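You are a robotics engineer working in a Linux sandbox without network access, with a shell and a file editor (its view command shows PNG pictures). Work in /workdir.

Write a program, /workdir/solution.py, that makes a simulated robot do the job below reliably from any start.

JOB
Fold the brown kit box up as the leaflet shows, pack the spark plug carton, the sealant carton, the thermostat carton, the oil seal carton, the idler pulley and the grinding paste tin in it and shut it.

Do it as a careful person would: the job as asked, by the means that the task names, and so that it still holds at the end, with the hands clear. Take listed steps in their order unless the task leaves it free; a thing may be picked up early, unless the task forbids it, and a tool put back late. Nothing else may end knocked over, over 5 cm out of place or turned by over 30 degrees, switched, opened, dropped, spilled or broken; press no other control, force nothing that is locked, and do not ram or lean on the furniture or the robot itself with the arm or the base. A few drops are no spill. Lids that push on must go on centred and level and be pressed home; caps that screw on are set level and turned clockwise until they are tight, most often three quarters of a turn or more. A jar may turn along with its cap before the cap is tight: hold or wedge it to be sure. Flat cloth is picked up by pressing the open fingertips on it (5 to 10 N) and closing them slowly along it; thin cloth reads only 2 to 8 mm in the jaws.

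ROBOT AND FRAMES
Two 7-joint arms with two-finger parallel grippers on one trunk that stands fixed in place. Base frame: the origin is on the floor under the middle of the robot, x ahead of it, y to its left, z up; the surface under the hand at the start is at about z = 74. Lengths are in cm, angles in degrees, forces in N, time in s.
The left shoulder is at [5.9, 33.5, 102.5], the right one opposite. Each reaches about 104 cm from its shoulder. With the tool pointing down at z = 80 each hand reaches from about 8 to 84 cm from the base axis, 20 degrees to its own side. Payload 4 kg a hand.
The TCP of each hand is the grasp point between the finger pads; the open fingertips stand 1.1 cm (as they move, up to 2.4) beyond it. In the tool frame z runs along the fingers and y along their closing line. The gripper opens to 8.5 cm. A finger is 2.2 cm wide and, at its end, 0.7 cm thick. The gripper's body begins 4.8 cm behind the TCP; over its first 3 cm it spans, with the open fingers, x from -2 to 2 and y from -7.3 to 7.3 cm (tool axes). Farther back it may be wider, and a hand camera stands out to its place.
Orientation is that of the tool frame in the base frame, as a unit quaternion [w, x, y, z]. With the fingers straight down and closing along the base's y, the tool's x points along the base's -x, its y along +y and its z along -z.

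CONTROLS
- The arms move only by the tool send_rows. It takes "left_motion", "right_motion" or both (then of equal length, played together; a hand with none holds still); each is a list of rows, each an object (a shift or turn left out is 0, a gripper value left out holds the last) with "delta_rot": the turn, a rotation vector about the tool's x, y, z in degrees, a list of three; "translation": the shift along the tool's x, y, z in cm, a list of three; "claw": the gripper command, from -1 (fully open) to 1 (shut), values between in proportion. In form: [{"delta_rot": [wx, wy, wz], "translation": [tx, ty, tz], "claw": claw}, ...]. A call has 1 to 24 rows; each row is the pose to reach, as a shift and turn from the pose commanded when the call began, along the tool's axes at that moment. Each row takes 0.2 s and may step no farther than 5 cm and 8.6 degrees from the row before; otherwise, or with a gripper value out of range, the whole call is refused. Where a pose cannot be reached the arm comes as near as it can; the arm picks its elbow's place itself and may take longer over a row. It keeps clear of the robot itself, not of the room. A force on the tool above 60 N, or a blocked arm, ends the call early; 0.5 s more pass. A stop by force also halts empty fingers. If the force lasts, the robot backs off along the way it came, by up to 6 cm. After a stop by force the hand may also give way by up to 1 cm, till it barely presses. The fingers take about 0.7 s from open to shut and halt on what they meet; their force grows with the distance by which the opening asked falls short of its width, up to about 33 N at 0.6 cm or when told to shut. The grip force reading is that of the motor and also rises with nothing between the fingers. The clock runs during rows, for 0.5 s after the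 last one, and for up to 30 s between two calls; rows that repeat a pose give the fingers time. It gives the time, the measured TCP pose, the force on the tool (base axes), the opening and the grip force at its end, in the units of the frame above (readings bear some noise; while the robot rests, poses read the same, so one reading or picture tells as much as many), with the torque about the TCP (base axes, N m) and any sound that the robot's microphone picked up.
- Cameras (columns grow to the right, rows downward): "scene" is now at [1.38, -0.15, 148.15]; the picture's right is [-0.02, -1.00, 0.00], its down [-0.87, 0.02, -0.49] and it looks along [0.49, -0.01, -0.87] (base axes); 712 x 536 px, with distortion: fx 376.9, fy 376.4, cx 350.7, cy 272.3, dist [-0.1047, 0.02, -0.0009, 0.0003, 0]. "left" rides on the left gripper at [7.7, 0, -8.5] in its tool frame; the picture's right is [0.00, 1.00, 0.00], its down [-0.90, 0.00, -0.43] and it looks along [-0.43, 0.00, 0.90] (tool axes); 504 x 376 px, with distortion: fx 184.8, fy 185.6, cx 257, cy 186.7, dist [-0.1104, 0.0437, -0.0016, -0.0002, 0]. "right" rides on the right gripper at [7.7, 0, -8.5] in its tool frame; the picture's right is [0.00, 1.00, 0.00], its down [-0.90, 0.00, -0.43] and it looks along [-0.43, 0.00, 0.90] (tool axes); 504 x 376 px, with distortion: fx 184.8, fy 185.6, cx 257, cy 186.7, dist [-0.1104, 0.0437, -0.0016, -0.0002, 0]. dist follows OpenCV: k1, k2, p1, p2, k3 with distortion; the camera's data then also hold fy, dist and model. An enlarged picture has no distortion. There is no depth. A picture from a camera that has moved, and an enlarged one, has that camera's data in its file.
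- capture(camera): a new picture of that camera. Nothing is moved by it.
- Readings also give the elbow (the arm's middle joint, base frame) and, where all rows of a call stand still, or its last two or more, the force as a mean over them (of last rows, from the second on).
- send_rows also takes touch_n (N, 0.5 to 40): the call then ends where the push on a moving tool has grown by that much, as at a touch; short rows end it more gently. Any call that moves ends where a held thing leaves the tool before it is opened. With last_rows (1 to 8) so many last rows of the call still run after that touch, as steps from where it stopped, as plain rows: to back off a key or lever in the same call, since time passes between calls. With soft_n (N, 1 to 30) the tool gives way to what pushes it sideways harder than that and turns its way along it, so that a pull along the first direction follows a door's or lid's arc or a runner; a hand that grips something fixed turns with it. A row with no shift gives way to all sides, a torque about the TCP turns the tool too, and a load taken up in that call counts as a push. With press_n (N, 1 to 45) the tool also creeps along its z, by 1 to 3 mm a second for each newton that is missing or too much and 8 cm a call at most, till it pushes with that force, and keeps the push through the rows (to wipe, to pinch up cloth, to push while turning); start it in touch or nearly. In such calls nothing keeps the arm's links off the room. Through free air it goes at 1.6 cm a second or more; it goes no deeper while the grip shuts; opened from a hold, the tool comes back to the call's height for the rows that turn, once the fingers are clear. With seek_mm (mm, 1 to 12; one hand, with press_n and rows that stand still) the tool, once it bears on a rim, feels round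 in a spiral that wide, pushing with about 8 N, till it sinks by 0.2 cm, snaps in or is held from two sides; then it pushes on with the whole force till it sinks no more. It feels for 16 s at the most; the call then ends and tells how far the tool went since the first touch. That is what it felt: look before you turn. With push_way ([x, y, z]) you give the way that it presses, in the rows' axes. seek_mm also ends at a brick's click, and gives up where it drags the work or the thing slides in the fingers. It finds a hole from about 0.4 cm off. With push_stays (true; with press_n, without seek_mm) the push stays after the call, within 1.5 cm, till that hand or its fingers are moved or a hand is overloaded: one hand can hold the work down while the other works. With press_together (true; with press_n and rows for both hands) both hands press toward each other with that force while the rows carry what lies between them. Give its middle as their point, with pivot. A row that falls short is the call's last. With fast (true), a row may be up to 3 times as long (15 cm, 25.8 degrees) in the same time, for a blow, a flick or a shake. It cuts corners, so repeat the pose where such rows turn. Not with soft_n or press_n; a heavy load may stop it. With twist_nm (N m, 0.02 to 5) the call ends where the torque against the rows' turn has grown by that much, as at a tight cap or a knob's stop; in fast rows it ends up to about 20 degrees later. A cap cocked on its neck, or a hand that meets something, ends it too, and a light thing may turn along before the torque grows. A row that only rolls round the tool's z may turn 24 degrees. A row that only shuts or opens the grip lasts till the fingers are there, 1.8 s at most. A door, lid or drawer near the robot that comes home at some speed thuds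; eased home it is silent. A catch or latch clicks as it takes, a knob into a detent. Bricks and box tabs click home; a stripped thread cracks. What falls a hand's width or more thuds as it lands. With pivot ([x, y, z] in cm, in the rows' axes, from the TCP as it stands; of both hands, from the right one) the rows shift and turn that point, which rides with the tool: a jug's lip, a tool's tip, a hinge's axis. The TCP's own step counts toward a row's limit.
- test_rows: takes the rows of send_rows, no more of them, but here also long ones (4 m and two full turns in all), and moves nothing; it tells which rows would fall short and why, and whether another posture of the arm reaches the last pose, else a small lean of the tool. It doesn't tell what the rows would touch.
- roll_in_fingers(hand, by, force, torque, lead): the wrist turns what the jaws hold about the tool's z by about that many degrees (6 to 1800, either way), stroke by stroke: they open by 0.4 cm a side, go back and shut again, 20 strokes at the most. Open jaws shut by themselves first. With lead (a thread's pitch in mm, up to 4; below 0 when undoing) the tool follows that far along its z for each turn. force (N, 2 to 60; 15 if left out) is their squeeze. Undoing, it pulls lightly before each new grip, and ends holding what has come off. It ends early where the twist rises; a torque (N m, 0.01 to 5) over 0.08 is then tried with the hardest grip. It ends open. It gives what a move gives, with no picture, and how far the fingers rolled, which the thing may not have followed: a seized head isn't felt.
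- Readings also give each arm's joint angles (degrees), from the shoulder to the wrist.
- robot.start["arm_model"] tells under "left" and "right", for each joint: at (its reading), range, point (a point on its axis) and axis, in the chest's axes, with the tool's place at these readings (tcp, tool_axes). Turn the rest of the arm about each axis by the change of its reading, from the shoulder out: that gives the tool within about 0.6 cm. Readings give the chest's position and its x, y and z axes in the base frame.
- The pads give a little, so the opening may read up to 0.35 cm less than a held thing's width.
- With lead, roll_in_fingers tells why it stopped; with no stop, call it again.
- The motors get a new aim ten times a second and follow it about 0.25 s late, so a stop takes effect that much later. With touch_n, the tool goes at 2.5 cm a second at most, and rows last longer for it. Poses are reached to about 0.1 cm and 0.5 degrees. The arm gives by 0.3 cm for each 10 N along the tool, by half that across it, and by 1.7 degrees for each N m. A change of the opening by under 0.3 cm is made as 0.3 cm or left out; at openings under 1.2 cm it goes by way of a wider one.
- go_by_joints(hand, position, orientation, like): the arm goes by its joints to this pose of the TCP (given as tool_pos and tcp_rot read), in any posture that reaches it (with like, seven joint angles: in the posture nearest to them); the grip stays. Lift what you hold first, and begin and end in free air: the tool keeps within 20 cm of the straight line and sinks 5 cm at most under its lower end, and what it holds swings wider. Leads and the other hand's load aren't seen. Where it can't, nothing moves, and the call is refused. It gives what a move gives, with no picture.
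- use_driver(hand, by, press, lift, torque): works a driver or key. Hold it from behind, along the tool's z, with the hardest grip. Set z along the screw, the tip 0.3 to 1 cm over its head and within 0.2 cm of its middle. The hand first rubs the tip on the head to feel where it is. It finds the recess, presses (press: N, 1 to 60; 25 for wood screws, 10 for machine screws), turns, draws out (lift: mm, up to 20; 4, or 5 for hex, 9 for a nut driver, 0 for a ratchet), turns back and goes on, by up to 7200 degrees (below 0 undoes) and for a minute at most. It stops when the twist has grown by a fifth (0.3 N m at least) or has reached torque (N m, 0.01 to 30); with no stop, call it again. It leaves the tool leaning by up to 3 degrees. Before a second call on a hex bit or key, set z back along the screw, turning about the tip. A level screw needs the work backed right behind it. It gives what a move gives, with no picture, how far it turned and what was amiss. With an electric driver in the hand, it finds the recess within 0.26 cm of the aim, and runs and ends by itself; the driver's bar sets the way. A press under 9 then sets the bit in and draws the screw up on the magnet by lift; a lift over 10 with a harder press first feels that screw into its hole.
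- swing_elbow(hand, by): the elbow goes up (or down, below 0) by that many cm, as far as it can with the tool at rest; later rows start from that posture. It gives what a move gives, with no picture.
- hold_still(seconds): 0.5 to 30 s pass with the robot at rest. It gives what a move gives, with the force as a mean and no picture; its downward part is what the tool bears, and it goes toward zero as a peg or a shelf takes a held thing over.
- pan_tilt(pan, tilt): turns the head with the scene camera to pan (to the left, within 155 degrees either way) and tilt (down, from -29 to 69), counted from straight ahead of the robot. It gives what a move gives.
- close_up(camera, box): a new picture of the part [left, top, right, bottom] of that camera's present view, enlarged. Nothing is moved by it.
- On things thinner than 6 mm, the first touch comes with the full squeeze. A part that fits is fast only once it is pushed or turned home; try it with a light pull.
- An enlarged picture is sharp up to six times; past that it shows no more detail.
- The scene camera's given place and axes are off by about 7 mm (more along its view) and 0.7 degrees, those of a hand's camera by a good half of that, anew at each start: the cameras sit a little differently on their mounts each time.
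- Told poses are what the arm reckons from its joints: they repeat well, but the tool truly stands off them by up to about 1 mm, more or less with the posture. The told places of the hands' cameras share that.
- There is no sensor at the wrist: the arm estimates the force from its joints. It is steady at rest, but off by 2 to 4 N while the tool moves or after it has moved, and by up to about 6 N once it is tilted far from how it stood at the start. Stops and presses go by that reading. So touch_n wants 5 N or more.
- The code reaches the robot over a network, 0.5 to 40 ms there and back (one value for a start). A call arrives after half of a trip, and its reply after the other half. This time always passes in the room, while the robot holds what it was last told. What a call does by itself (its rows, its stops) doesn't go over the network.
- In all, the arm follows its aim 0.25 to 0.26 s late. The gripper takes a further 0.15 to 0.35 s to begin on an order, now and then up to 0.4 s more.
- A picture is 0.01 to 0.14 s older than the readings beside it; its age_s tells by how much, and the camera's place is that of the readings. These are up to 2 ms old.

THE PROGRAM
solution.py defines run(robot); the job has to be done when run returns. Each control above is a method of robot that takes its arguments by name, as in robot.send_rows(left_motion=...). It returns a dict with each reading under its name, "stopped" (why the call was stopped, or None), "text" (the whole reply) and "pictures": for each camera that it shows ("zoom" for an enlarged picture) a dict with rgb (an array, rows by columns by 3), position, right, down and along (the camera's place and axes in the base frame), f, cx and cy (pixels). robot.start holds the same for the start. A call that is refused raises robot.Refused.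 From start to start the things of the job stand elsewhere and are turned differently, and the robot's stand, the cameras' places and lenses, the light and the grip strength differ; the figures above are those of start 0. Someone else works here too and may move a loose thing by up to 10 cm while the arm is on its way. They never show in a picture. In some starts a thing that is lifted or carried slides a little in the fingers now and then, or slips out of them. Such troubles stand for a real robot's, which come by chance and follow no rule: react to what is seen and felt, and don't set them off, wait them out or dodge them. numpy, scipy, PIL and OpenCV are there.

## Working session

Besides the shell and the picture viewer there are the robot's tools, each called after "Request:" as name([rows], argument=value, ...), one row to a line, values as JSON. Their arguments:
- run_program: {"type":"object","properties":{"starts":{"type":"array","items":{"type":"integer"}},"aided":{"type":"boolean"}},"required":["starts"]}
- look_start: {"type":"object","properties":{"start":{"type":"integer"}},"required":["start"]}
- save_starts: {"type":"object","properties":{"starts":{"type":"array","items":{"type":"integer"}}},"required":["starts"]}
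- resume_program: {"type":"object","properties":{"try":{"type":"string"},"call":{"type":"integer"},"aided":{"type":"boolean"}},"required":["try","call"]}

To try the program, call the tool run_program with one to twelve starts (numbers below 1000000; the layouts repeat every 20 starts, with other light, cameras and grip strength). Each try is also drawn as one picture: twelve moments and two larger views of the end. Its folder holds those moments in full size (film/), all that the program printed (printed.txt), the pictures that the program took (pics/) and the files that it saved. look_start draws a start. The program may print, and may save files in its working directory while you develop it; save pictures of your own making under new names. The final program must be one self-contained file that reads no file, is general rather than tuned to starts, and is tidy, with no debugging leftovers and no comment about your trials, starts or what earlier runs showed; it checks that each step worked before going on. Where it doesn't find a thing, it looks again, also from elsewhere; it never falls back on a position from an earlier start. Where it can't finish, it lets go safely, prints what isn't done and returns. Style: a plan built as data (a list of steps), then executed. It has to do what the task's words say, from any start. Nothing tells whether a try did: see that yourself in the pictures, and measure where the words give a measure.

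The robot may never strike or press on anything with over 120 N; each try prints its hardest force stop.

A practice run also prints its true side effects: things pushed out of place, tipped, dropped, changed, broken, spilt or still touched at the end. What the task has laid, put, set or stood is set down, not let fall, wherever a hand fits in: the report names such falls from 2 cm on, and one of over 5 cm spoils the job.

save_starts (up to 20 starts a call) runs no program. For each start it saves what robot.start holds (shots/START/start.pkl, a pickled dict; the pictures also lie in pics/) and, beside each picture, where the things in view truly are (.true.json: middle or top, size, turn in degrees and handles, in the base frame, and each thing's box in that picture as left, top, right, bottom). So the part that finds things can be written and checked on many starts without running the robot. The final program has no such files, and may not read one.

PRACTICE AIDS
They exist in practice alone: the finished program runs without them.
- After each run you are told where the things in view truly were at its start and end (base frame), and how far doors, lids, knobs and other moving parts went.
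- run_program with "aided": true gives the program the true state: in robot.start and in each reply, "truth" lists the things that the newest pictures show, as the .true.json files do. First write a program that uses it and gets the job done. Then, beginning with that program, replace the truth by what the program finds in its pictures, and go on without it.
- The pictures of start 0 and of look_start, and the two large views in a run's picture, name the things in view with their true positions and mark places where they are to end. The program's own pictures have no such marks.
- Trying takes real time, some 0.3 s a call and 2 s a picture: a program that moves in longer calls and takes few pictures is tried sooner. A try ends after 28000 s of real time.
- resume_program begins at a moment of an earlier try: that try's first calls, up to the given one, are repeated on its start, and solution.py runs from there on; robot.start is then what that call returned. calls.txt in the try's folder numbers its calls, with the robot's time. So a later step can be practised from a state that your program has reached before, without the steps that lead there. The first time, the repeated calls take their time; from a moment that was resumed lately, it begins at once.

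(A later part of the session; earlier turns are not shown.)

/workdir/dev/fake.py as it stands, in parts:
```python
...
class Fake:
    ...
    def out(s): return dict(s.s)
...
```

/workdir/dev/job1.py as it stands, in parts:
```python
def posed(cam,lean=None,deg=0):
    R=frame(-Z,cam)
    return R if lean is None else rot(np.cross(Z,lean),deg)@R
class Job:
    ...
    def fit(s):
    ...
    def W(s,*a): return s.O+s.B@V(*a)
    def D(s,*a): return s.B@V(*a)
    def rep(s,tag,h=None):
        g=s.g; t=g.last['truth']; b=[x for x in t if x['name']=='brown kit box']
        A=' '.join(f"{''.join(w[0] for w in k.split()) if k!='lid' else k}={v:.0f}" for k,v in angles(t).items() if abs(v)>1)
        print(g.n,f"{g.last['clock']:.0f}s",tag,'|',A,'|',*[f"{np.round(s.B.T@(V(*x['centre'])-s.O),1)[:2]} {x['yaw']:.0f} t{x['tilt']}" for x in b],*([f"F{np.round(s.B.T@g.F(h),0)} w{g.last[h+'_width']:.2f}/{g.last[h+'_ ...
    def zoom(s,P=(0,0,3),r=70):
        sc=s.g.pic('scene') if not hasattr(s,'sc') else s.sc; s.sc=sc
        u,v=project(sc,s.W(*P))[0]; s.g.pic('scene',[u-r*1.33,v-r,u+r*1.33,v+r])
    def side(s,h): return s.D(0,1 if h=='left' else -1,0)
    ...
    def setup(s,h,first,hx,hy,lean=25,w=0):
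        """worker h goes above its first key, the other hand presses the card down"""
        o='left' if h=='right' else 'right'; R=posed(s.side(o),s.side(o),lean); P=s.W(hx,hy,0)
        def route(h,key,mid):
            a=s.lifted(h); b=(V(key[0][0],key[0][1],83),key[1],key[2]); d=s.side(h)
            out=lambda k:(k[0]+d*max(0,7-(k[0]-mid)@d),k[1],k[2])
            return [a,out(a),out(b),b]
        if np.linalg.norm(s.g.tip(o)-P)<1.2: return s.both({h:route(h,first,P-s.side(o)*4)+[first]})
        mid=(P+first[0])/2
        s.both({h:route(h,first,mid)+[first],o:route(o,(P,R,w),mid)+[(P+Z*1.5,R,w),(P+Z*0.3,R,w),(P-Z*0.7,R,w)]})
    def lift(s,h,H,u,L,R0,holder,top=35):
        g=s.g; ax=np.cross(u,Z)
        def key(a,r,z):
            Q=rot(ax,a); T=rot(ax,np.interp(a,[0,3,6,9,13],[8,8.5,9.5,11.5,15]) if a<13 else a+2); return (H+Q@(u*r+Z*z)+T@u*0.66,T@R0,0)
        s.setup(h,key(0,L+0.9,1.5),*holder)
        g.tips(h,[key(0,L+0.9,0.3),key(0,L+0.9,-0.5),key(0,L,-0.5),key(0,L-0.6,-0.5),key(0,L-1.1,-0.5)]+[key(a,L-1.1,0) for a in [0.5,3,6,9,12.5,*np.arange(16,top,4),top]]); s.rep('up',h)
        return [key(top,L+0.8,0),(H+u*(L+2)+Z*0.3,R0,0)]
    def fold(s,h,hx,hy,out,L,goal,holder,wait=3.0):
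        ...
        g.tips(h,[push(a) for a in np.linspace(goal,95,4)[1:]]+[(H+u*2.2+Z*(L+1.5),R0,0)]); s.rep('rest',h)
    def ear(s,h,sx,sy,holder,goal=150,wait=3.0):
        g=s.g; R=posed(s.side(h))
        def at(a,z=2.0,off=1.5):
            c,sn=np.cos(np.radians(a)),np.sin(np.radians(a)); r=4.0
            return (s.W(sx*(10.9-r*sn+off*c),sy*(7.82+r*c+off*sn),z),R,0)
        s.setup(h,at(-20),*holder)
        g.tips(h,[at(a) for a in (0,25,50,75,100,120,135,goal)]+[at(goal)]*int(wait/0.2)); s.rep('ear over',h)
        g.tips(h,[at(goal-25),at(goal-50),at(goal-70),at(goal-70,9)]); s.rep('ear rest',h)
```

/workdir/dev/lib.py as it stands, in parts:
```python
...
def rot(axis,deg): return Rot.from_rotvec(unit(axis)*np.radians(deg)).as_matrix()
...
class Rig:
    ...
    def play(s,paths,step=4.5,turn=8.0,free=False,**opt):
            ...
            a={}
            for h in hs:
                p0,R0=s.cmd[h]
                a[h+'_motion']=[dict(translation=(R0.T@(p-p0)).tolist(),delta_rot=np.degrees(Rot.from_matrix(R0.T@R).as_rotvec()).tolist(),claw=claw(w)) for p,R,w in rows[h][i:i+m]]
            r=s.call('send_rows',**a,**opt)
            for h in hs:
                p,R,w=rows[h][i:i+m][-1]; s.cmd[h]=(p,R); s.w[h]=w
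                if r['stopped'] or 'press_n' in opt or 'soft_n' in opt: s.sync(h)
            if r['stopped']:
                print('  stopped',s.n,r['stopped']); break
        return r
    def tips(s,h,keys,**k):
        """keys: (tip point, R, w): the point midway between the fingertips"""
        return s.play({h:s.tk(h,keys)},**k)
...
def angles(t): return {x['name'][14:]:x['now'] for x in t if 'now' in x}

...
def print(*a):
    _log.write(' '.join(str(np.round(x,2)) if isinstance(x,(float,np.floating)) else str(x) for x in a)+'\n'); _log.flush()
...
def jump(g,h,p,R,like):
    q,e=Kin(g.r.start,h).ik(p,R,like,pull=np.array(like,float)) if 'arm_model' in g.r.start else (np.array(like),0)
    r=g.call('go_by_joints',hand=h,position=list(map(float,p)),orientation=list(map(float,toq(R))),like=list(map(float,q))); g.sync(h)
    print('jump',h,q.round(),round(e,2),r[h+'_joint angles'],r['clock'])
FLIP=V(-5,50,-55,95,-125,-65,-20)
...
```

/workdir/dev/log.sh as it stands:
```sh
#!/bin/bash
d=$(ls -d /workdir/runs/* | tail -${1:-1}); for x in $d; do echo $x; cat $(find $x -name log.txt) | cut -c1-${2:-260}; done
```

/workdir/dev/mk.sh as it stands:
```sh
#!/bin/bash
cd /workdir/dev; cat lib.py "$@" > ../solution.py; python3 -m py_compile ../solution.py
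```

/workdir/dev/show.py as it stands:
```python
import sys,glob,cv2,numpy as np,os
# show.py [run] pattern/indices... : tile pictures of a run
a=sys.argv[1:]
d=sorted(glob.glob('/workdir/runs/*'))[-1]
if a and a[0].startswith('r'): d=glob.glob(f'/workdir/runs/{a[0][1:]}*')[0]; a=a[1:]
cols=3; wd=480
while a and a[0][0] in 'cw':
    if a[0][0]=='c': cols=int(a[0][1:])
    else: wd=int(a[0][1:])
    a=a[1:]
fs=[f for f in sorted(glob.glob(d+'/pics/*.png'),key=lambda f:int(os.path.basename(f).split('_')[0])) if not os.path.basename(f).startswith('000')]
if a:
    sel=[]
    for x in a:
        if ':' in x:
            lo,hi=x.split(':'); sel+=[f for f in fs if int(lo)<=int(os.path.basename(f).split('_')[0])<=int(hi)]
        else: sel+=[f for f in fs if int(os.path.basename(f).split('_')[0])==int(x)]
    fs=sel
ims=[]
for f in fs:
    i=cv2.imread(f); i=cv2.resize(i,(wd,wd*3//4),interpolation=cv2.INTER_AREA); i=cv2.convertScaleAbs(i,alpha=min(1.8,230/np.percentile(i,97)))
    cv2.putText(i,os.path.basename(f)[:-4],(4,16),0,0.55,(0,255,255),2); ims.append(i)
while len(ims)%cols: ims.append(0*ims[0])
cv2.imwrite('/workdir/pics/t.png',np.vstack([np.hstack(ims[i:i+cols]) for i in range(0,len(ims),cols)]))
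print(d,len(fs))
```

```bash
cd /workdir/dev; python3 - <<'E'
s=open('/workdir/dev/job1.py').read()
i=s.index("    def lift(");k=s.index("    def ear(")
s=s[:i]+'''    def fold(s,h,hx,hy,out,L,goal,holder,wait=3.0,push=1.6,t0=8):
        g=s.g; u=s.D(*out,0); H=s.W(hx,hy,0.15); ax=np.cross(u,Z)
        T=rot(ax,t0); R=T@posed(s.side(h) if out[0] else s.D(-1,0,0))
        def key(a,r=None,z=0):
            if r is None: r=L-np.interp(a,[30,70],[push,0.9])
            return (H+rot(ax,a)@(u*r+Z*(z-0.15))+T@u*0.66,R,0)
        s.setup(h,key(0,L+0.9,1.5),*holder)
        g.tips(h,[key(0,L+0.9,0.3),key(0,L+0.9,-0.5),key(0,L,-0.5),key(0,L-push/2,-0.5),key(0,L-push,-0.5)]+[key(a) for a in (0,3,7,11,15,20,25,30)]); s.rep('up',h)
        g.tips(h,[key(a) for a in (37,45,55,67,80)]); s.rep('arc',h)
        g.tips(h,[key(a) for a in np.linspace(95,goal,4)]+[key(goal)]*int(wait/0.2)); s.rep('over',h)
        g.tips(h,[key(a) for a in np.linspace(goal,95,4)[1:]]+[(H+u*2.2+Z*(L+1.5),R,0)]); s.rep('rest',h)
'''+s[k:]
s=s.replace("(P-Z*0.7,R,w)","(P-Z*1.0,R,w)")
open('/workdir/dev/job1.py','w').write(s)
s=open('/workdir/dev/lib.py').read()
s=s.replace("            if r['stopped']:\n","            if 'short' in r['text'] or 'reach' in r['text']: print('  TEXT',r['text'][:300].replace('\\n',' '))\n            if r['stopped']:\n")
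open('/workdir/dev/lib.py','w').write(s)
E
cat > e10.py <<'E'
def run(robot):
    j=Job(robot); g=j.g
    if g.last['clock']<1: jump(g,'left',j.W(4,14,22),posed(j.D(0,1,0),j.D(0,1,0),22),FLIP);jump(g,'right',j.W(-14,-6,22),posed(j.D(0,-1,0)),FLIP)
    j.fold('right',-10.65,0,(-1,0),5.35,148,(4,0.5)); j.fit()
    if angles(g.last['truth'])['left side']<50: return
    j.fold('right',10.65,0,(1,0),5.35,148,(-4,0.5)); j.zoom(); j.fit()
    if angles(g.last['truth'])['right side']<50: return
    j.ear('right',1,-1,(0,4)); j.ear('right',-1,-1,(0,4)); j.fit()
    j.ear('left',1,1,(0,-4)); j.ear('left',-1,1,(0,-4)); j.zoom()
E
./mk.sh job1.py e10.py; python3 fake.py | grep GAP
```

```text
  GAP 1.2 row 3 of 19
  GAP 1.7 row 0 of 4
Traceback (most recent call last):
  File "/workdir/dev/fake.py", line 30, in <module>
    try: runpy.run_path('/workdir/solution.py')['run'](Fake())
         ~~~~~~~~~~~~~~~~~~~~~~~~~~~~~~~~~~~~~~~~~~~~~^^^^^^^^
  File "/workdir/solution.py", line 229, in run
    if angles(g.last['truth'])['left side']<50: return
       ~~~~~~~~~~~~~~~~~~~~~~~^^^^^^^^^^^^^
KeyError: 'left side'
```

Request:
resume_program(try="020_start8", call=2, aided=true)

```text
start 8: the program ran to its end; ended at 34 s after 5 calls; force stops 0; side effects: kit box is still touched; picture: runs/026_start8/film.png
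truly, at the start (base frame, cm): brown kit box middle [57.3, -7.8, 74.1], turned -12.0 degrees; spark plug carton middle [50.3, 32.0, 75.2], turned -80.0 degrees; brown kit box inside top [57.3, -7.6, 74.3], turned -12.0 degrees; sealant carton middle [82.1, 26.1, 75.1], turned 116.0 degrees; thermostat carton middle [42.3, -30.4, 75.4], turned -28.0 degrees; oil seal carton middle [47.0, -42.9, 74.9], turned 136.0 degrees; idler pulley middle [72.9, -37.5, 75.2], turned 147.0 degrees; grinding paste tin middle [60.2, 37.0, 75.2], turned -136.0 degrees; brown kit box inner wall middle [53.8, -24.1, 74.1], turned to -0.0 degrees (shut 90.0, open 0.0); brown kit box wall top middle [54.4, -21.3, 74.1], turned to -0.0 degrees (shut 90.0, open 0.0); brown kit box front wall middle [55.0, -18.4, 74.1], turned to -0.0 degrees (shut 90.0, open 0.0); brown kit box right front ear middle [68.1, -21.1, 74.1], turned to -0.0 degrees (shut 90.0, open 0.0); brown kit box left lid wing middle [49.8, 15.8, 74.1], turned to 0.0 degrees (shut 90.0, open 0.0); brown kit box left front ear middle [42.0, -15.5, 74.1], turned to -0.0 degrees (shut 90.0, open 0.0); brown kit box lid middle [61.7, 12.9, 74.1], turned to 0.0 degrees (shut 90.0, open 0.0); brown kit box lid flap middle [63.8, 22.5, 74.1], turned to 0.0 degrees (shut 90.0, open 0.0)
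truly, at the end (base frame, cm): brown kit box middle [58.0, -8.0, 74.1], turned -12.0 degrees; spark plug carton middle [50.3, 32.0, 75.2], turned -80.0 degrees; brown kit box inside top [58.0, -7.8, 74.3], turned -12.0 degrees; sealant carton middle [82.1, 26.1, 75.1], turned 116.0 degrees; thermostat carton middle [42.3, -30.4, 75.4], turned -28.0 degrees; oil seal carton middle [47.0, -42.9, 74.9], turned 136.0 degrees; idler pulley middle [72.9, -37.5, 75.2], turned 147.0 degrees; grinding paste tin middle [60.2, 37.0, 75.2], turned -136.0 degrees; brown kit box left side middle [45.1, -5.2, 75.0], turned to 18.6 degrees (shut 90.0, open 0.0); brown kit box right side middle [71.0, -10.7, 74.2], turned to 0.2 degrees (shut 90.0, open 0.0); brown kit box back wall middle [60.2, 2.6, 74.1], turned to 0.1 degrees (shut 90.0, open 0.0); brown kit box front wall middle [55.8, -18.6, 74.2], turned to 0.0 degrees (shut 90.0, open 0.0); brown kit box left front ear middle [42.9, -15.8, 75.0], turned to 0.0 degrees (shut 90.0, open 0.0); brown kit box right back ear middle [73.2, -0.2, 74.2], turned to 0.2 degrees (shut 90.0, open 0.0); brown kit box left back ear middle [47.3, 5.3, 75.0], turned to 0.2 degrees (shut 90.0, open 0.0); brown kit box right front ear middle [68.8, -21.2, 74.2], turned to 0.0 degrees (shut 90.0, open 0.0)
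truly, parts that move: brown kit box inner wall turns from 90 (shut) to 0 (open) degrees: -0 at the start, -0 to -0 on the way, -0 at the end; brown kit box wall top turns from 90 (shut) to 0 (open) degrees: -0 at the start, -0 to -0 on the way, -0 at the end; brown kit box front wall turns from 90 (shut) to 0 (open) degrees: -0 at the start, -0 to -0 on the way, 0 at the end; brown kit box right front ear turns from 90 (shut) to 0 (open) degrees: -0 at the start, -0 to -0 on the way, 0 at the end; brown kit box left lid wing turns from 90 (shut) to 0 (open) degrees: 0 at the start, 0 to 0 on the way, 0 at the end; brown kit box left front ear turns from 90 (shut) to 0 (open) degrees: -0 at the start, -0 to -0 on the way, 0 at the end; brown kit box lid turns from 90 (shut) to 0 (open) degrees: 0 at the start, 0 to 0 on the way, 0 at the end; brown kit box lid flap turns from 90 (shut) to 0 (open) degrees: 0 at the start, 0 to 0 on the way, 0 at the end
```

```bash
cd /workdir; dev/log.sh 1 350; python3 dev/show.py c2 w600
```

```text
/workdir/runs/026_start8
2 27s up | ls=20 | [ 0.7 -0. ] -12 t0 F[-10.  -2.  -4.] w0.00/26 tip[-15.4  -0.    1.8]
3 29s arc | ls=19 | [ 0.7 -0. ] -12 t0 F[ 0.  1. -0.] w0.00/26 tip[-12.2  -0.1   4.6]
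  GAP 1.2 row 3 of 19
4 33s over | ls=19 | [ 0.7 -0. ] -12 t0 F[-1. -0. -0.] w0.00/26 tip[-7.6 -0.1  2.7]
  GAP 1.7 row 0 of 4
5 34s rest | ls=19 | [ 0.7 -0. ] -12 t0 F[ 1. -0. -1.] w0.00/27 tip[-12.9  -0.1   7.1]Traceback (most recent call last):
  File "/workdir/dev/show.py", line 24, in <module>
    cv2.imwrite('/workdir/pics/t.png',np.vstack([np.hstack(ims[i:i+cols]) for i in range(0,len(ims),cols)]))
                                      ~~~~~~~~~^^^^^^^^^^^^^^^^^^^^^^^^^^^^^^^^^^^^^^^^^^^^^^^^^^^^^^^^^^^^
    return _nx.concatenate(arrs, 0, dtype=dtype, casting=casting)
           ~~~~~~~~~~~~~~~^^^^^^^^^^^^^^^^^^^^^^^^^^^^^^^^^^^^^^^
ValueError: need at least one array to concatenate
```

```bash
cd /workdir; ls; ls dev; cat dev/lib.py
```

```text
__pycache__
dev
pics
runs
shots
solution.py
start0
arm_const.py
e1.py
e10.py
e11.py
e2.py
e3.py
e4.py
e5.py
e6.py
e7.py
e8.py
e9.py
fake.py
job0.py
job1.py
lib.py
log.sh
mk.sh
show.py
tops.py
import numpy as np, cv2, time
from scipy.spatial.transform import Rotation as Rot
np.set_printoptions(precision=2, suppress=True, linewidth=200)
V=lambda *a: np.array(a,float)
def unit(v): v=np.asarray(v,float); return v/np.linalg.norm(v)
def rot(axis,deg): return Rot.from_rotvec(unit(axis)*np.radians(deg)).as_matrix()
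X,Y,Z=np.eye(3)
DOWN=np.diag([-1.,1,-1])
def quat(q): return Rot.from_quat([q[1],q[2],q[3],q[0]]).as_matrix()
def tip_reach(w): return np.sqrt(5.7**2-(3.7-(8.5-w)/2)**2)-3.235
def claw(w): return float(np.clip(1-2*w/8.5,-1,1))
class Rig:
    def __init__(s,robot):
        s.r=robot; s.last=robot.start; s.cmd={}; s.n=0; s.w={}
        for h in('left','right'):
            s.sync(h); s.w[h]=s.last[h+'_width'] if s.last[h+'_width']>0.5 else 0
    def meas(s,h): return np.array(s.last[h+'_tool_pos']),quat(s.last[h+'_tcp_rot'])
    def sync(s,h): s.cmd[h]=s.meas(h)
    def call(s,name,**k):
        r=getattr(s.r,name)(**k); s.n+=1
        if 'left_tool_pos' in r: s.last=r
        return r
    def play(s,paths,step=4.5,turn=8.0,free=False,**opt):
        """paths: hand -> list of (p,R,w) key poses, all lists of equal length"""
        if free:
            for h in paths: s.sync(h)
        hs=list(paths); cur={h:(*s.cmd[h],s.w[h]) for h in hs}; rows={h:[] for h in hs}
        for i in range(len(paths[hs[0]])):
            n=1
            for h in hs:
                p,R,w=paths[h][i]; p0,R0,w0=cur[h]
                n=max(n,int(np.ceil(np.linalg.norm(p-p0)/step)),int(np.ceil(np.degrees(Rot.from_matrix(R0.T@R).magnitude())/turn)))
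            for h in hs:
                p,R,w=paths[h][i]; p0,R0,w0=cur[h]; rv=Rot.from_matrix(R0.T@R).as_rotvec()
                if w is None: w=w0
                for k in range(1,n+1): rows[h].append((p0+(p-p0)*k/n,R0@Rot.from_rotvec(rv*k/n).as_matrix(),w))
                cur[h]=(p,R,w)
        gaps=[hand_gap(*[rows[h][i] if h in rows else (*s.cmd[h],s.w[h]) for h in('left','right')]) for i in range(len(rows[hs[0]]))]
        if min(gaps)<2.5: print('  GAP',round(min(gaps),1),'row',int(np.argmin(gaps)),'of',len(gaps))
        if min(gaps)<0.9: raise RuntimeError('hands too near')
        N=len(rows[hs[0]]); m=int(np.ceil(N/np.ceil(N/21)))
        for i in range(0,N,m):
            a={}
            for h in hs:
                p0,R0=s.cmd[h]
                a[h+'_motion']=[dict(translation=(R0.T@(p-p0)).tolist(),delta_rot=np.degrees(Rot.from_matrix(R0.T@R).as_rotvec()).tolist(),claw=claw(w)) for p,R,w in rows[h][i:i+m]]
            r=s.call('send_rows',**a,**opt)
            for h in hs:
                p,R,w=rows[h][i:i+m][-1]; s.cmd[h]=(p,R); s.w[h]=w
                if r['stopped'] or 'press_n' in opt or 'soft_n' in opt: s.sync(h)
            if 'short' in r['text'] or 'reach' in r['text']: print('  TEXT',r['text'][:300].replace('\n',' '))
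            if r['stopped']:
                print('  stopped',s.n,r['stopped']); break
        return r
    def tips(s,h,keys,**k):
        """keys: (tip point, R, w): the point midway between the fingertips"""
        return s.play({h:s.tk(h,keys)},**k)
    def tk(s,h,keys):
        out=[];w0=s.w[h]
        for p,R,w in keys:
            w0=w0 if w is None else w
            out.append((np.asarray(p,float)-R[:,2]*tip_reach(w0),R,w0))
        return out
    def tip(s,h):
        p,R=s.meas(h); return p+R[:,2]*tip_reach(s.last[h+'_width'])
    def F(s,h): return np.array(s.last[h+'_ft_force'])
    def pic(s,cam,box=None):
        if box is None: r=s.call('capture',camera=cam); s.lp=r; return r['pictures'][cam]
        r=s.call('close_up',camera=cam,box=[int(b) for b in box]); s.lp=r; return r['pictures']['zoom']
def project(c,P):
    d=np.atleast_2d(P)-c['position']; z=d@c['along']; x=d@c['right']/z; y=d@c['down']/z
    if c.get('dist') is not None:
        k1,k2,p1,p2,k3=c['dist']; r2=x*x+y*y; g=1+r2*(k1+r2*(k2+r2*k3))
        x,y=x*g+2*p1*x*y+p2*(r2+2*x*x),y*g+p1*(r2+2*y*y)+2*p2*x*y
    return np.stack([c['f']*x+c['cx'],c.get('fy',c['f'])*y+c['cy']],-1)
def truth_box(t):
    for x in t:
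        if x['name']=='brown kit box': return np.array([*x['centre'][:2],74.0]),rot(Z,x['yaw'])
def angles(t): return {x['name'][14:]:x['now'] for x in t if 'now' in x}

_log=open('log.txt','w')
def print(*a):
    _log.write(' '.join(str(np.round(x,2)) if isinstance(x,(float,np.floating)) else str(x) for x in a)+'\n'); _log.flush()
def report(g,tag,cam='right',hands=('left','right')):
    if cam:
        u=g.pic(cam) if cam!='none' else None; t=g.lp['truth']
    else: t=g.last['truth']
    b=[x for x in t if x['name']=='brown kit box']
    print(g.n,tag,' '.join(f'{k}={v}' for k,v in angles(t).items() if abs(v)>0.5),*[f"box {x['centre']} {x['yaw']} {x['tilt']}" for x in b],*[f'{h[0]}{np.round(g.F(h),1)}' for h in hands])
def box_fit(t):
    """box pose from the truth, using the pivots for a finer yaw"""
    O,B=truth_box(t)
    for x in t:
        if x['name'] in('brown kit box left side','brown kit box right side') and x['name'].endswith('left side'):
            a=np.array(x['axis']); B=rot(Z,np.degrees(np.arctan2(-a[0],a[1])))
    return O,B
class Kin:
    def __init__(s,start,h):
        m=start['arm_model'][h]; C=np.array(start['chest axes']).T; c=np.array(start['chest position'])
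        s.q0=np.array(m['at']); s.lim=np.array(m['range']); s.pt=np.array(m['point'])@C.T+c; s.ax=np.array([unit(a) for a in m['axis']])@C.T
        s.p0=C@m['tcp']+c; s.R0=Rot.from_matrix(C@np.array(m['tool_axes']).T).as_matrix()
    def fk(s,q):
        R=np.eye(3); t=np.zeros(3); pts=[]; axs=[]
        Rs=Rot.from_rotvec(s.ax*np.radians(q-s.q0)[:,None]).as_matrix()
        for i in range(7):
            pts.append(R@s.pt[i]+t); axs.append(R@s.ax[i])
            t=t+R@(s.pt[i]-Rs[i]@s.pt[i]); R=R@Rs[i]
        return R@s.p0+t,R@s.R0,np.array(pts),np.array(axs)
    def ik(s,p,R,q,pull=None,n=60):
        q=np.array(q,float)
        for i in range(n):
            p1,R1,pts,axs=s.fk(q)
            e=np.r_[(p-p1)/30,Rot.from_matrix(R@R1.T).as_rotvec()]
            J=np.vstack([np.cross(axs,p1-pts).T/30,axs.T]); Ji=J.T@np.linalg.inv(J@J.T+1e-4*np.eye(6))
            d=Ji@e
            if pull is not None and i<n-8: d+=(np.eye(7)-Ji@J)@np.radians(pull-q)*0.3
            elif np.linalg.norm(e)<1e-4: break
            q=np.clip(q+np.degrees(d)*min(1,0.3/max(1e-9,np.abs(d).max())),s.lim[:,0],s.lim[:,1])
        return q,np.linalg.norm(e)*30
def toq(R): x,y,z,w=Rot.from_matrix(R).as_quat(); return [w,x,y,z]
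def jump(g,h,p,R,like):
    q,e=Kin(g.r.start,h).ik(p,R,like,pull=np.array(like,float)) if 'arm_model' in g.r.start else (np.array(like),0)
    r=g.call('go_by_joints',hand=h,position=list(map(float,p)),orientation=list(map(float,toq(R))),like=list(map(float,q))); g.sync(h)
    print('jump',h,q.round(),round(e,2),r[h+'_joint angles'],r['clock'])
FLIP=V(-5,50,-55,95,-125,-65,-20)
def frame(z,x):
    z=unit(z); x=unit(x-z*(z@x)); return np.stack([x,np.cross(z,x),z],1)
def pinch(g,h,edge,u,cam,w0=8.4,w1=6.9,w2=6.0,top=16,dz=1.3,rep=None):
    """edge: point on the table under the free edge; u: outward; cam: side of the camera"""
    R0=frame(-Z,cam); ax=np.cross(u,Z); m=edge+u*(0.4-w0/2)
    g.tips(h,[(m+Z*3,R0,w0),(m+Z*1.5,R0,w0),(m+Z*1.5,R0,w0)],free=True);g.tips(h,[(m+Z,R0,w0)],free=True)
    m0=m+Z*(0.15-dz)
    g.tips(h,[(m0,R0,w0)],step=0.4)
    g.tips(h,[(m0,R0,w1)]*3)
    if rep: rep('in')
    piv=m0-u*3.6+Z*0.15
    g.tips(h,[(piv+rot(ax,a)@(m0-piv),rot(ax,a)@R0,w1+(w2-w1)*a/top) for a in np.linspace(0,top,9)[1:]])
    if rep: rep('up')
    p,R=g.cmd[h]
    g.play({h:[(p+Z*1.0,R,8.5)]*4+[(p+Z*6+u*0.5,R,8.5)]})
    if rep: rep('rest')
def hand_points(w):
    """surface samples of a gripper in the tool frame, from the TCP"""
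    P=[]
    def box(x0,x1,y,d0,d1,y0=None):
        for x in np.linspace(x0,x1,max(2,int((x1-x0)/1.2)+1)):
            for d in np.linspace(d0,d1,max(2,int((d1-d0)/1.2)+1)):
                for yy in np.linspace(-y,y,max(2,int(2*y/1.2)+1)): P.append((x,yy,2.44-d))
    e=2.44-tip_reach(w); k=w/8.5
    box(-1.1,1.1,1.25+w/2,e,3.8+e); box(-1.35,1.35,2.9+3.3*k,4.8,6); box(-1.95,1.95,4.5+2.5*k,6.8,7.5); box(-1.95,1.95,6.1+1.2*k,8.5,10.5)
    box(-5.8,0,2.2,10.2,14); box(2,9.5,1.8,9.1,12.7); box(0,7.5,4.7,16,19.5)
    for d in np.arange(11,38,1.2):
        r=3.75 if d<16 else 4.6
        for a in np.arange(0,6.28,0.35): P.append((r*np.cos(a),r*np.sin(a),2.44-d))
    return np.array(P)
from scipy.spatial import cKDTree
_hp={}
def hand_gap(a,b):
    Q=[]
    for p,R,w in (a,b):
        w=round(w*2)/2
        if w not in _hp: _hp[w]=hand_points(w)
        Q.append(p+_hp[w]@R.T)
    if np.linalg.norm(a[0]-b[0])>45: return 30
    return cKDTree(Q[0]).query(Q[1],distance_upper_bound=6)[0].min()
```

```bash
cd /workdir/dev; cat job1.py; echo ------; cat e10.py; echo ------; cat mk.sh; cat log.sh; cat show.py; cat fake.py
```

```text
def posed(cam,lean=None,deg=0):
    R=frame(-Z,cam)
    return R if lean is None else rot(np.cross(Z,lean),deg)@R
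class Job:
    def __init__(s,robot):
        s.g=Rig(robot); s.r=robot; s.O=None; s.fit()
    def fit(s):
        t=s.g.last['truth']; O,B=truth_box(t)
        for x in t:
            if 'axis' in x:
                a=np.array(x['axis'])
                if abs(a[2])<0.01:
                    y=np.degrees(np.arctan2(a[1],a[0])); y0=np.degrees(np.arctan2(B[1,0],B[0,0])); y=y0+(y-y0+45)%90-45
                    if abs(y-y0)<1: B=rot(Z,(y+y0)/2); break
        s.O,s.B=O,B
    def W(s,*a): return s.O+s.B@V(*a)
    def D(s,*a): return s.B@V(*a)
    def rep(s,tag,h=None):
        g=s.g; t=g.last['truth']; b=[x for x in t if x['name']=='brown kit box']
        A=' '.join(f"{''.join(w[0] for w in k.split()) if k!='lid' else k}={v:.0f}" for k,v in angles(t).items() if abs(v)>1)
        print(g.n,f"{g.last['clock']:.0f}s",tag,'|',A,'|',*[f"{np.round(s.B.T@(V(*x['centre'])-s.O),1)[:2]} {x['yaw']:.0f} t{x['tilt']}" for x in b],*([f"F{np.round(s.B.T@g.F(h),0)} w{g.last[h+'_width']:.2f}/{g.last[h+'_grip_force']:.0f} tip{np.round(s.B.T@(g.tip(h)-s.O),1)}"] if h else []))
    def zoom(s,P=(0,0,3),r=70):
        sc=s.g.pic('scene') if not hasattr(s,'sc') else s.sc; s.sc=sc
        u,v=project(sc,s.W(*P))[0]; s.g.pic('scene',[u-r*1.33,v-r,u+r*1.33,v+r])
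    def side(s,h): return s.D(0,1 if h=='left' else -1,0)
    def both(s,keys,**k):
        g=s.g; n=max(len(v) for v in keys.values())
        return g.play({h:g.tk(h,v+[v[-1]]*(n-len(v))) for h,v in keys.items()},**k)
    def lifted(s,h,z=9):
        p,R=s.g.cmd[h]; t=p+R[:,2]*tip_reach(s.g.w[h]); return (V(t[0],t[1],max(t[2],74+z)),R,None)
    def setup(s,h,first,hx,hy,lean=25,w=0):
        """worker h goes above its first key, the other hand presses the card down"""
        o='left' if h=='right' else 'right'; R=posed(s.side(o),s.side(o),lean); P=s.W(hx,hy,0)
        def route(h,key,mid):
            a=s.lifted(h); b=(V(key[0][0],key[0][1],83),key[1],key[2]); d=s.side(h)
            out=lambda k:(k[0]+d*max(0,7-(k[0]-mid)@d),k[1],k[2])
            return [a,out(a),out(b),b]
        if np.linalg.norm(s.g.tip(o)-P)<1.2: return s.both({h:route(h,first,P-s.side(o)*4)+[first]})
        mid=(P+first[0])/2
        s.both({h:route(h,first,mid)+[first],o:route(o,(P,R,w),mid)+[(P+Z*1.5,R,w),(P+Z*0.3,R,w),(P-Z*1.0,R,w)]})
    def fold(s,h,hx,hy,out,L,goal,holder,wait=3.0,push=1.6,t0=8):
        g=s.g; u=s.D(*out,0); H=s.W(hx,hy,0.15); ax=np.cross(u,Z)
        T=rot(ax,t0); R=T@posed(s.side(h) if out[0] else s.D(-1,0,0))
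        def key(a,r=None,z=0):
            if r is None: r=L-np.interp(a,[30,70],[push,0.9])
            return (H+rot(ax,a)@(u*r+Z*(z-0.15))+T@u*0.66,R,0)
        s.setup(h,key(0,L+0.9,1.5),*holder)
        g.tips(h,[key(0,L+0.9,0.3),key(0,L+0.9,-0.5),key(0,L,-0.5),key(0,L-push/2,-0.5),key(0,L-push,-0.5)]+[key(a) for a in (0,3,7,11,15,20,25,30)]); s.rep('up',h)
        g.tips(h,[key(a) for a in (37,45,55,67,80)]); s.rep('arc',h)
        g.tips(h,[key(a) for a in np.linspace(95,goal,4)]+[key(goal)]*int(wait/0.2)); s.rep('over',h)
        g.tips(h,[key(a) for a in np.linspace(goal,95,4)[1:]]+[(H+u*2.2+Z*(L+1.5),R,0)]); s.rep('rest',h)
    def ear(s,h,sx,sy,holder,goal=150,wait=3.0):
        g=s.g; R=posed(s.side(h))
        def at(a,z=2.0,off=1.5):
            c,sn=np.cos(np.radians(a)),np.sin(np.radians(a)); r=4.0
            return (s.W(sx*(10.9-r*sn+off*c),sy*(7.82+r*c+off*sn),z),R,0)
        s.setup(h,at(-20),*holder)
        g.tips(h,[at(a) for a in (0,25,50,75,100,120,135,goal)]+[at(goal)]*int(wait/0.2)); s.rep('ear over',h)
        g.tips(h,[at(goal-25),at(goal-50),at(goal-70),at(goal-70,9)]); s.rep('ear rest',h)
------
def run(robot):
    j=Job(robot); g=j.g
    if g.last['clock']<1: jump(g,'left',j.W(4,14,22),posed(j.D(0,1,0),j.D(0,1,0),22),FLIP);jump(g,'right',j.W(-14,-6,22),posed(j.D(0,-1,0)),FLIP)
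    j.fold('right',-10.65,0,(-1,0),5.35,148,(4,0.5)); j.fit()
    if angles(g.last['truth'])['left side']<50: return
    j.fold('right',10.65,0,(1,0),5.35,148,(-4,0.5)); j.zoom(); j.fit()
    if angles(g.last['truth'])['right side']<50: return
    j.ear('right',1,-1,(0,4)); j.ear('right',-1,-1,(0,4)); j.fit()
    j.ear('left',1,1,(0,-4)); j.ear('left',-1,1,(0,-4)); j.zoom()
------
#!/bin/bash
cd /workdir/dev; cat lib.py "$@" > ../solution.py; python3 -m py_compile ../solution.py
#!/bin/bash
d=$(ls -d /workdir/runs/* | tail -${1:-1}); for x in $d; do echo $x; cat $(find $x -name log.txt) | cut -c1-${2:-260}; done
import sys,glob,cv2,numpy as np,os
# show.py [run] pattern/indices... : tile pictures of a run
a=sys.argv[1:]
d=sorted(glob.glob('/workdir/runs/*'))[-1]
if a and a[0].startswith('r'): d=glob.glob(f'/workdir/runs/{a[0][1:]}*')[0]; a=a[1:]
cols=3; wd=480
while a and a[0][0] in 'cw':
    if a[0][0]=='c': cols=int(a[0][1:])
    else: wd=int(a[0][1:])
    a=a[1:]
fs=[f for f in sorted(glob.glob(d+'/pics/*.png'),key=lambda f:int(os.path.basename(f).split('_')[0])) if not os.path.basename(f).startswith('000')]
if a:
    sel=[]
    for x in a:
        if ':' in x:
            lo,hi=x.split(':'); sel+=[f for f in fs if int(lo)<=int(os.path.basename(f).split('_')[0])<=int(hi)]
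        else: sel+=[f for f in fs if int(os.path.basename(f).split('_')[0])==int(x)]
    fs=sel
ims=[]
for f in fs:
    i=cv2.imread(f); i=cv2.resize(i,(wd,wd*3//4),interpolation=cv2.INTER_AREA); i=cv2.convertScaleAbs(i,alpha=min(1.8,230/np.percentile(i,97)))
    cv2.putText(i,os.path.basename(f)[:-4],(4,16),0,0.55,(0,255,255),2); ims.append(i)
while len(ims)%cols: ims.append(0*ims[0])
cv2.imwrite('/workdir/pics/t.png',np.vstack([np.hstack(ims[i:i+cols]) for i in range(0,len(ims),cols)]))
print(d,len(fs))
# dry run of solution.py on a robot that only follows its rows
import sys,pickle,json,runpy,os,numpy as np
from scipy.spatial.transform import Rotation as Rot
n=int(sys.argv[1]) if len(sys.argv)>1 else 8
class Fake:
    class Refused(Exception): pass
    def __init__(s):
        s.start=pickle.load(open(f'/workdir/shots/{n}/start.pkl','rb'))
        t=json.load(open(f'/workdir/shots/{n}/pics/000_scene.true.json')); s.start['truth']=t if isinstance(t,list) else t['things']
        s.s=dict(s.start)
    def out(s): return dict(s.s)
    def go_by_joints(s,hand,position,orientation,like): s.s[hand+'_tool_pos']=position; s.s[hand+'_tcp_rot']=orientation; s.s['clock']+=11; return s.out()
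    def send_rows(s,**k):
        for h in('left','right'):
            if h+'_motion' in k:
                rows=k[h+'_motion']; assert 1<=len(rows)<=24
                pt,pr=np.zeros(3),Rot.identity()
                for r in rows:
                    t=np.array(r.get('translation',[0,0,0]));q=Rot.from_rotvec(np.radians(r.get('delta_rot',[0,0,0])))
                    m=3 if k.get('fast') else 1
                    assert np.linalg.norm(t-pt)<=5*m and np.degrees((pr.inv()*q).magnitude())<=8.6*m,(t,pt); pt,pr=t,q
                    if 'claw' in r: s.s[h+'_width']=(1-r['claw'])*4.25
                q=s.s[h+'_tcp_rot']; R=Rot.from_quat([*q[1:],q[0]])
                s.s[h+'_tool_pos']=(np.array(s.s[h+'_tool_pos'])+R.apply(pt)).tolist(); x=(R*pr).as_quat(); s.s[h+'_tcp_rot']=[x[3],*x[:3]]
        s.s['clock']+=0.5+0.2*len(rows); return s.out()
    def capture(s,camera): return s.out()
    def close_up(s,camera,box): r=s.out(); r['pictures']={'zoom':s.start['pictures'][camera]}; return r
    def hold_still(s,seconds): s.s['clock']+=seconds; return s.out()
os.makedirs('/tmp/fake',exist_ok=True); os.chdir('/tmp/fake')
try: runpy.run_path('/workdir/solution.py')['run'](Fake())
finally: print(''.join(l[:110].rstrip('\n')+'\n' for l in open('log.txt') if 'GAP' in l or len(sys.argv)>2 or True))
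```

```bash
cd /workdir; ls pics runs runs/026_start8 runs/026_start8/*; cat runs/026_start8/log.txt | cut -c1-220; cat shots/8/pics/000_scene.true.json | head -c 3500
```

```text
runs/026_start8/calls.txt
runs/026_start8/film.png
runs/026_start8/log.txt
runs/026_start8/printed.txt
runs/026_start8/solution.py

pics:
all0.png
all1.png
rect.png
t.png
tops.png

runs:
002_start0
003_start10
004_start10
005_start10
006_start10
007_start8
008_start8
009_start8
010_start8
011_start8
012_start8
013_start13
013_start8
014_start8
015_start8
016_start8
017_start8
018_start8
019_start8
020_start8
021_start8
022_start8
023_start8
024_start8
025_start8
026_start8

runs/026_start8:
calls.txt
film
film.png
log.txt
printed.txt
solution.py

runs/026_start8/film:
00_0s.png
01_0s.png
02_12s.png
03_12s.png
04_21s.png
05_21s.png
06_27s.png
07_27s.png
08_33s.png
09_33s.png
10_34s.png
11_34s.png
2 27s up | ls=20 | [ 0.7 -0. ] -12 t0 F[-10.  -2.  -4.] w0.00/26 tip[-15.4  -0.    1.8]
3 29s arc | ls=19 | [ 0.7 -0. ] -12 t0 F[ 0.  1. -0.] w0.00/26 tip[-12.2  -0.1   4.6]
  GAP 1.2 row 3 of 19
4 33s over | ls=19 | [ 0.7 -0. ] -12 t0 F[-1. -0. -0.] w0.00/26 tip[-7.6 -0.1  2.7]
  GAP 1.7 row 0 of 4
5 34s rest | ls=19 | [ 0.7 -0. ] -12 t0 F[ 1. -0. -1.] w0.00/27 tip[-12.9  -0.1   7.1]
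{"time_s": 0.0, "things": [{"name": "brown kit box", "centre": [57.3, -7.8, 74.1], "size": [21.3, 16.3, 0.3], "yaw": -12.0, "tilt": 0, "foot_top_z": [74.0, 74.3], "box": [336, 294, 414, 374]}, {"name": "spark plug carton", "centre": [50.3, 32.0, 75.2], "size": [8.8, 4.6, 2.4], "yaw": -80.0, "tilt": 0, "foot_top_z": [74.0, 76.4], "box": [190, 338, 232, 366]}, {"name": "brown kit box inside", "top": [57.3, -7.6, 74.3], "size": [18.6, 12.6], "yaw": -12.0}, {"name": "sealant carton", "centre": [82.1, 26.1, 75.1], "size": [11.8, 2.8, 2.2], "yaw": 116.0, "tilt": 0, "foot_top_z": [74.0, 76.2], "box": [236, 247, 278, 270]}, {"name": "thermostat carton", "centre": [42.3, -30.4, 75.4], "size": [5.4, 5.4, 2.8], "yaw": -28.0, "tilt": 0, "foot_top_z": [74.0, 76.8], "box": [467, 363, 498, 399]}, {"name": "oil seal carton", "centre": [47.0, -42.9, 74.9], "size": [4.8, 4.8, 1.8], "yaw": 136.0, "tilt": 0, "foot_top_z": [74.0, 75.8], "box": [514, 348, 544, 377]}, {"name": "idler pulley", "centre": [72.9, -37.5, 75.2], "size": [5.2, 5.2, 2.4], "yaw": 147.0, "tilt": 0, "foot_top_z": [74.0, 76.4], "box": [471, 272, 491, 291]}, {"name": "grinding paste tin", "centre": [60.2, 37.0, 75.2], "size": [4.6, 4.4, 2.5], "yaw": -136.0, "tilt": 0, "foot_top_z": [74.0, 76.5], "box": [191, 308, 211, 328]}, {"name": "brown kit box inner wall", "centre": [53.8, -24.1, 74.1], "handles": [[53.4, -25.9, 74.1]], "moves": "turns", "axis": [-0.98, 0.21, 0.0], "pivot": [54.3, -21.6, 74.1], "now": -0.0, "shut_open": [90.0, 0.0], "box": [432, 307, 457, 380]}, {"name": "brown kit box wall top", "centre": [54.4, -21.3, 74.1], "moves": "turns", "axis": [-0.98, 0.21, 0.0], "pivot": [54.5, -20.9, 74.1], "now": -0.0, "shut_open": [90.0, 0.0], "box": [429, 307, 437, 377]}, {"name": "brown kit box front wall", "centre": [55.0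, -18.4, 74.1], "moves": "turns", "axis": [-0.98, 0.21, 0.0], "pivot": [55.6, -15.7, 74.1], "now": -0.0, "shut_open": [90.0, 0.0], "box": [406, 303, 435, 378]}, {"name": "brown kit box right front ear", "centre": [68.1, -21.1, 74.1], "handles": [[67.2, -23.2, 74.1]], "moves": "turns", "axis": [-0.98, 0.21, 0.0], "pivot": [68.7, -18.2, 74.1], "now": -0.0, "shut_open": [90.0, 0.0], "box": [413, 289, 436, 306]}, {"name": "brown kit box left lid wing", "centre": [49.8, 15.8, 74.1], "handles": [[48.5, 17.4, 74.1]], "moves": "turns", "axis": [0.21, 0.98, 0.0], "pivot": [51.8, 15.0, 74.1], "now": 0.0, "shut_open": [90.0, 0.0], "box": [256, 344, 312, 367]}, {"name": "brown kit box left front ear", "centre": [42.0, -15.5, 74.1], "handles": [[42.6, -17.9, 74.1]], "moves": "turns", "axis": [-0.98, 0.21, 0.0], "pivot": [42.6, -12.6, 74.1], "now": -0.0, "shut_open": [90.0, 0.0], "box": [402, 374, 431, 397]}, {"name": "brown kit box lid", "centre": [61.7, 12.9, 74.1], "moves": "turns", "axis": [0.98, -0.21, 0.0], "pivot": [60.1, 5.4, 74.1], "now": 0.0, "shut_open": [90.0, 0.0], "box": [254, 282, 334, 356]}, {"name": "brown kit box lid flap", "centre": [63.8, 22.5, 74.1], "handles": [[64.1, 24.0, 74.1]], "moves": "turns", "axis": [0.98, -0.21, 0.0], "pivot": [63.3, 20.4, 74.1], "now": 0.0, "shut_open": [90.0, 0.0], "box": [239, 284, 280, 342]}]}
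```

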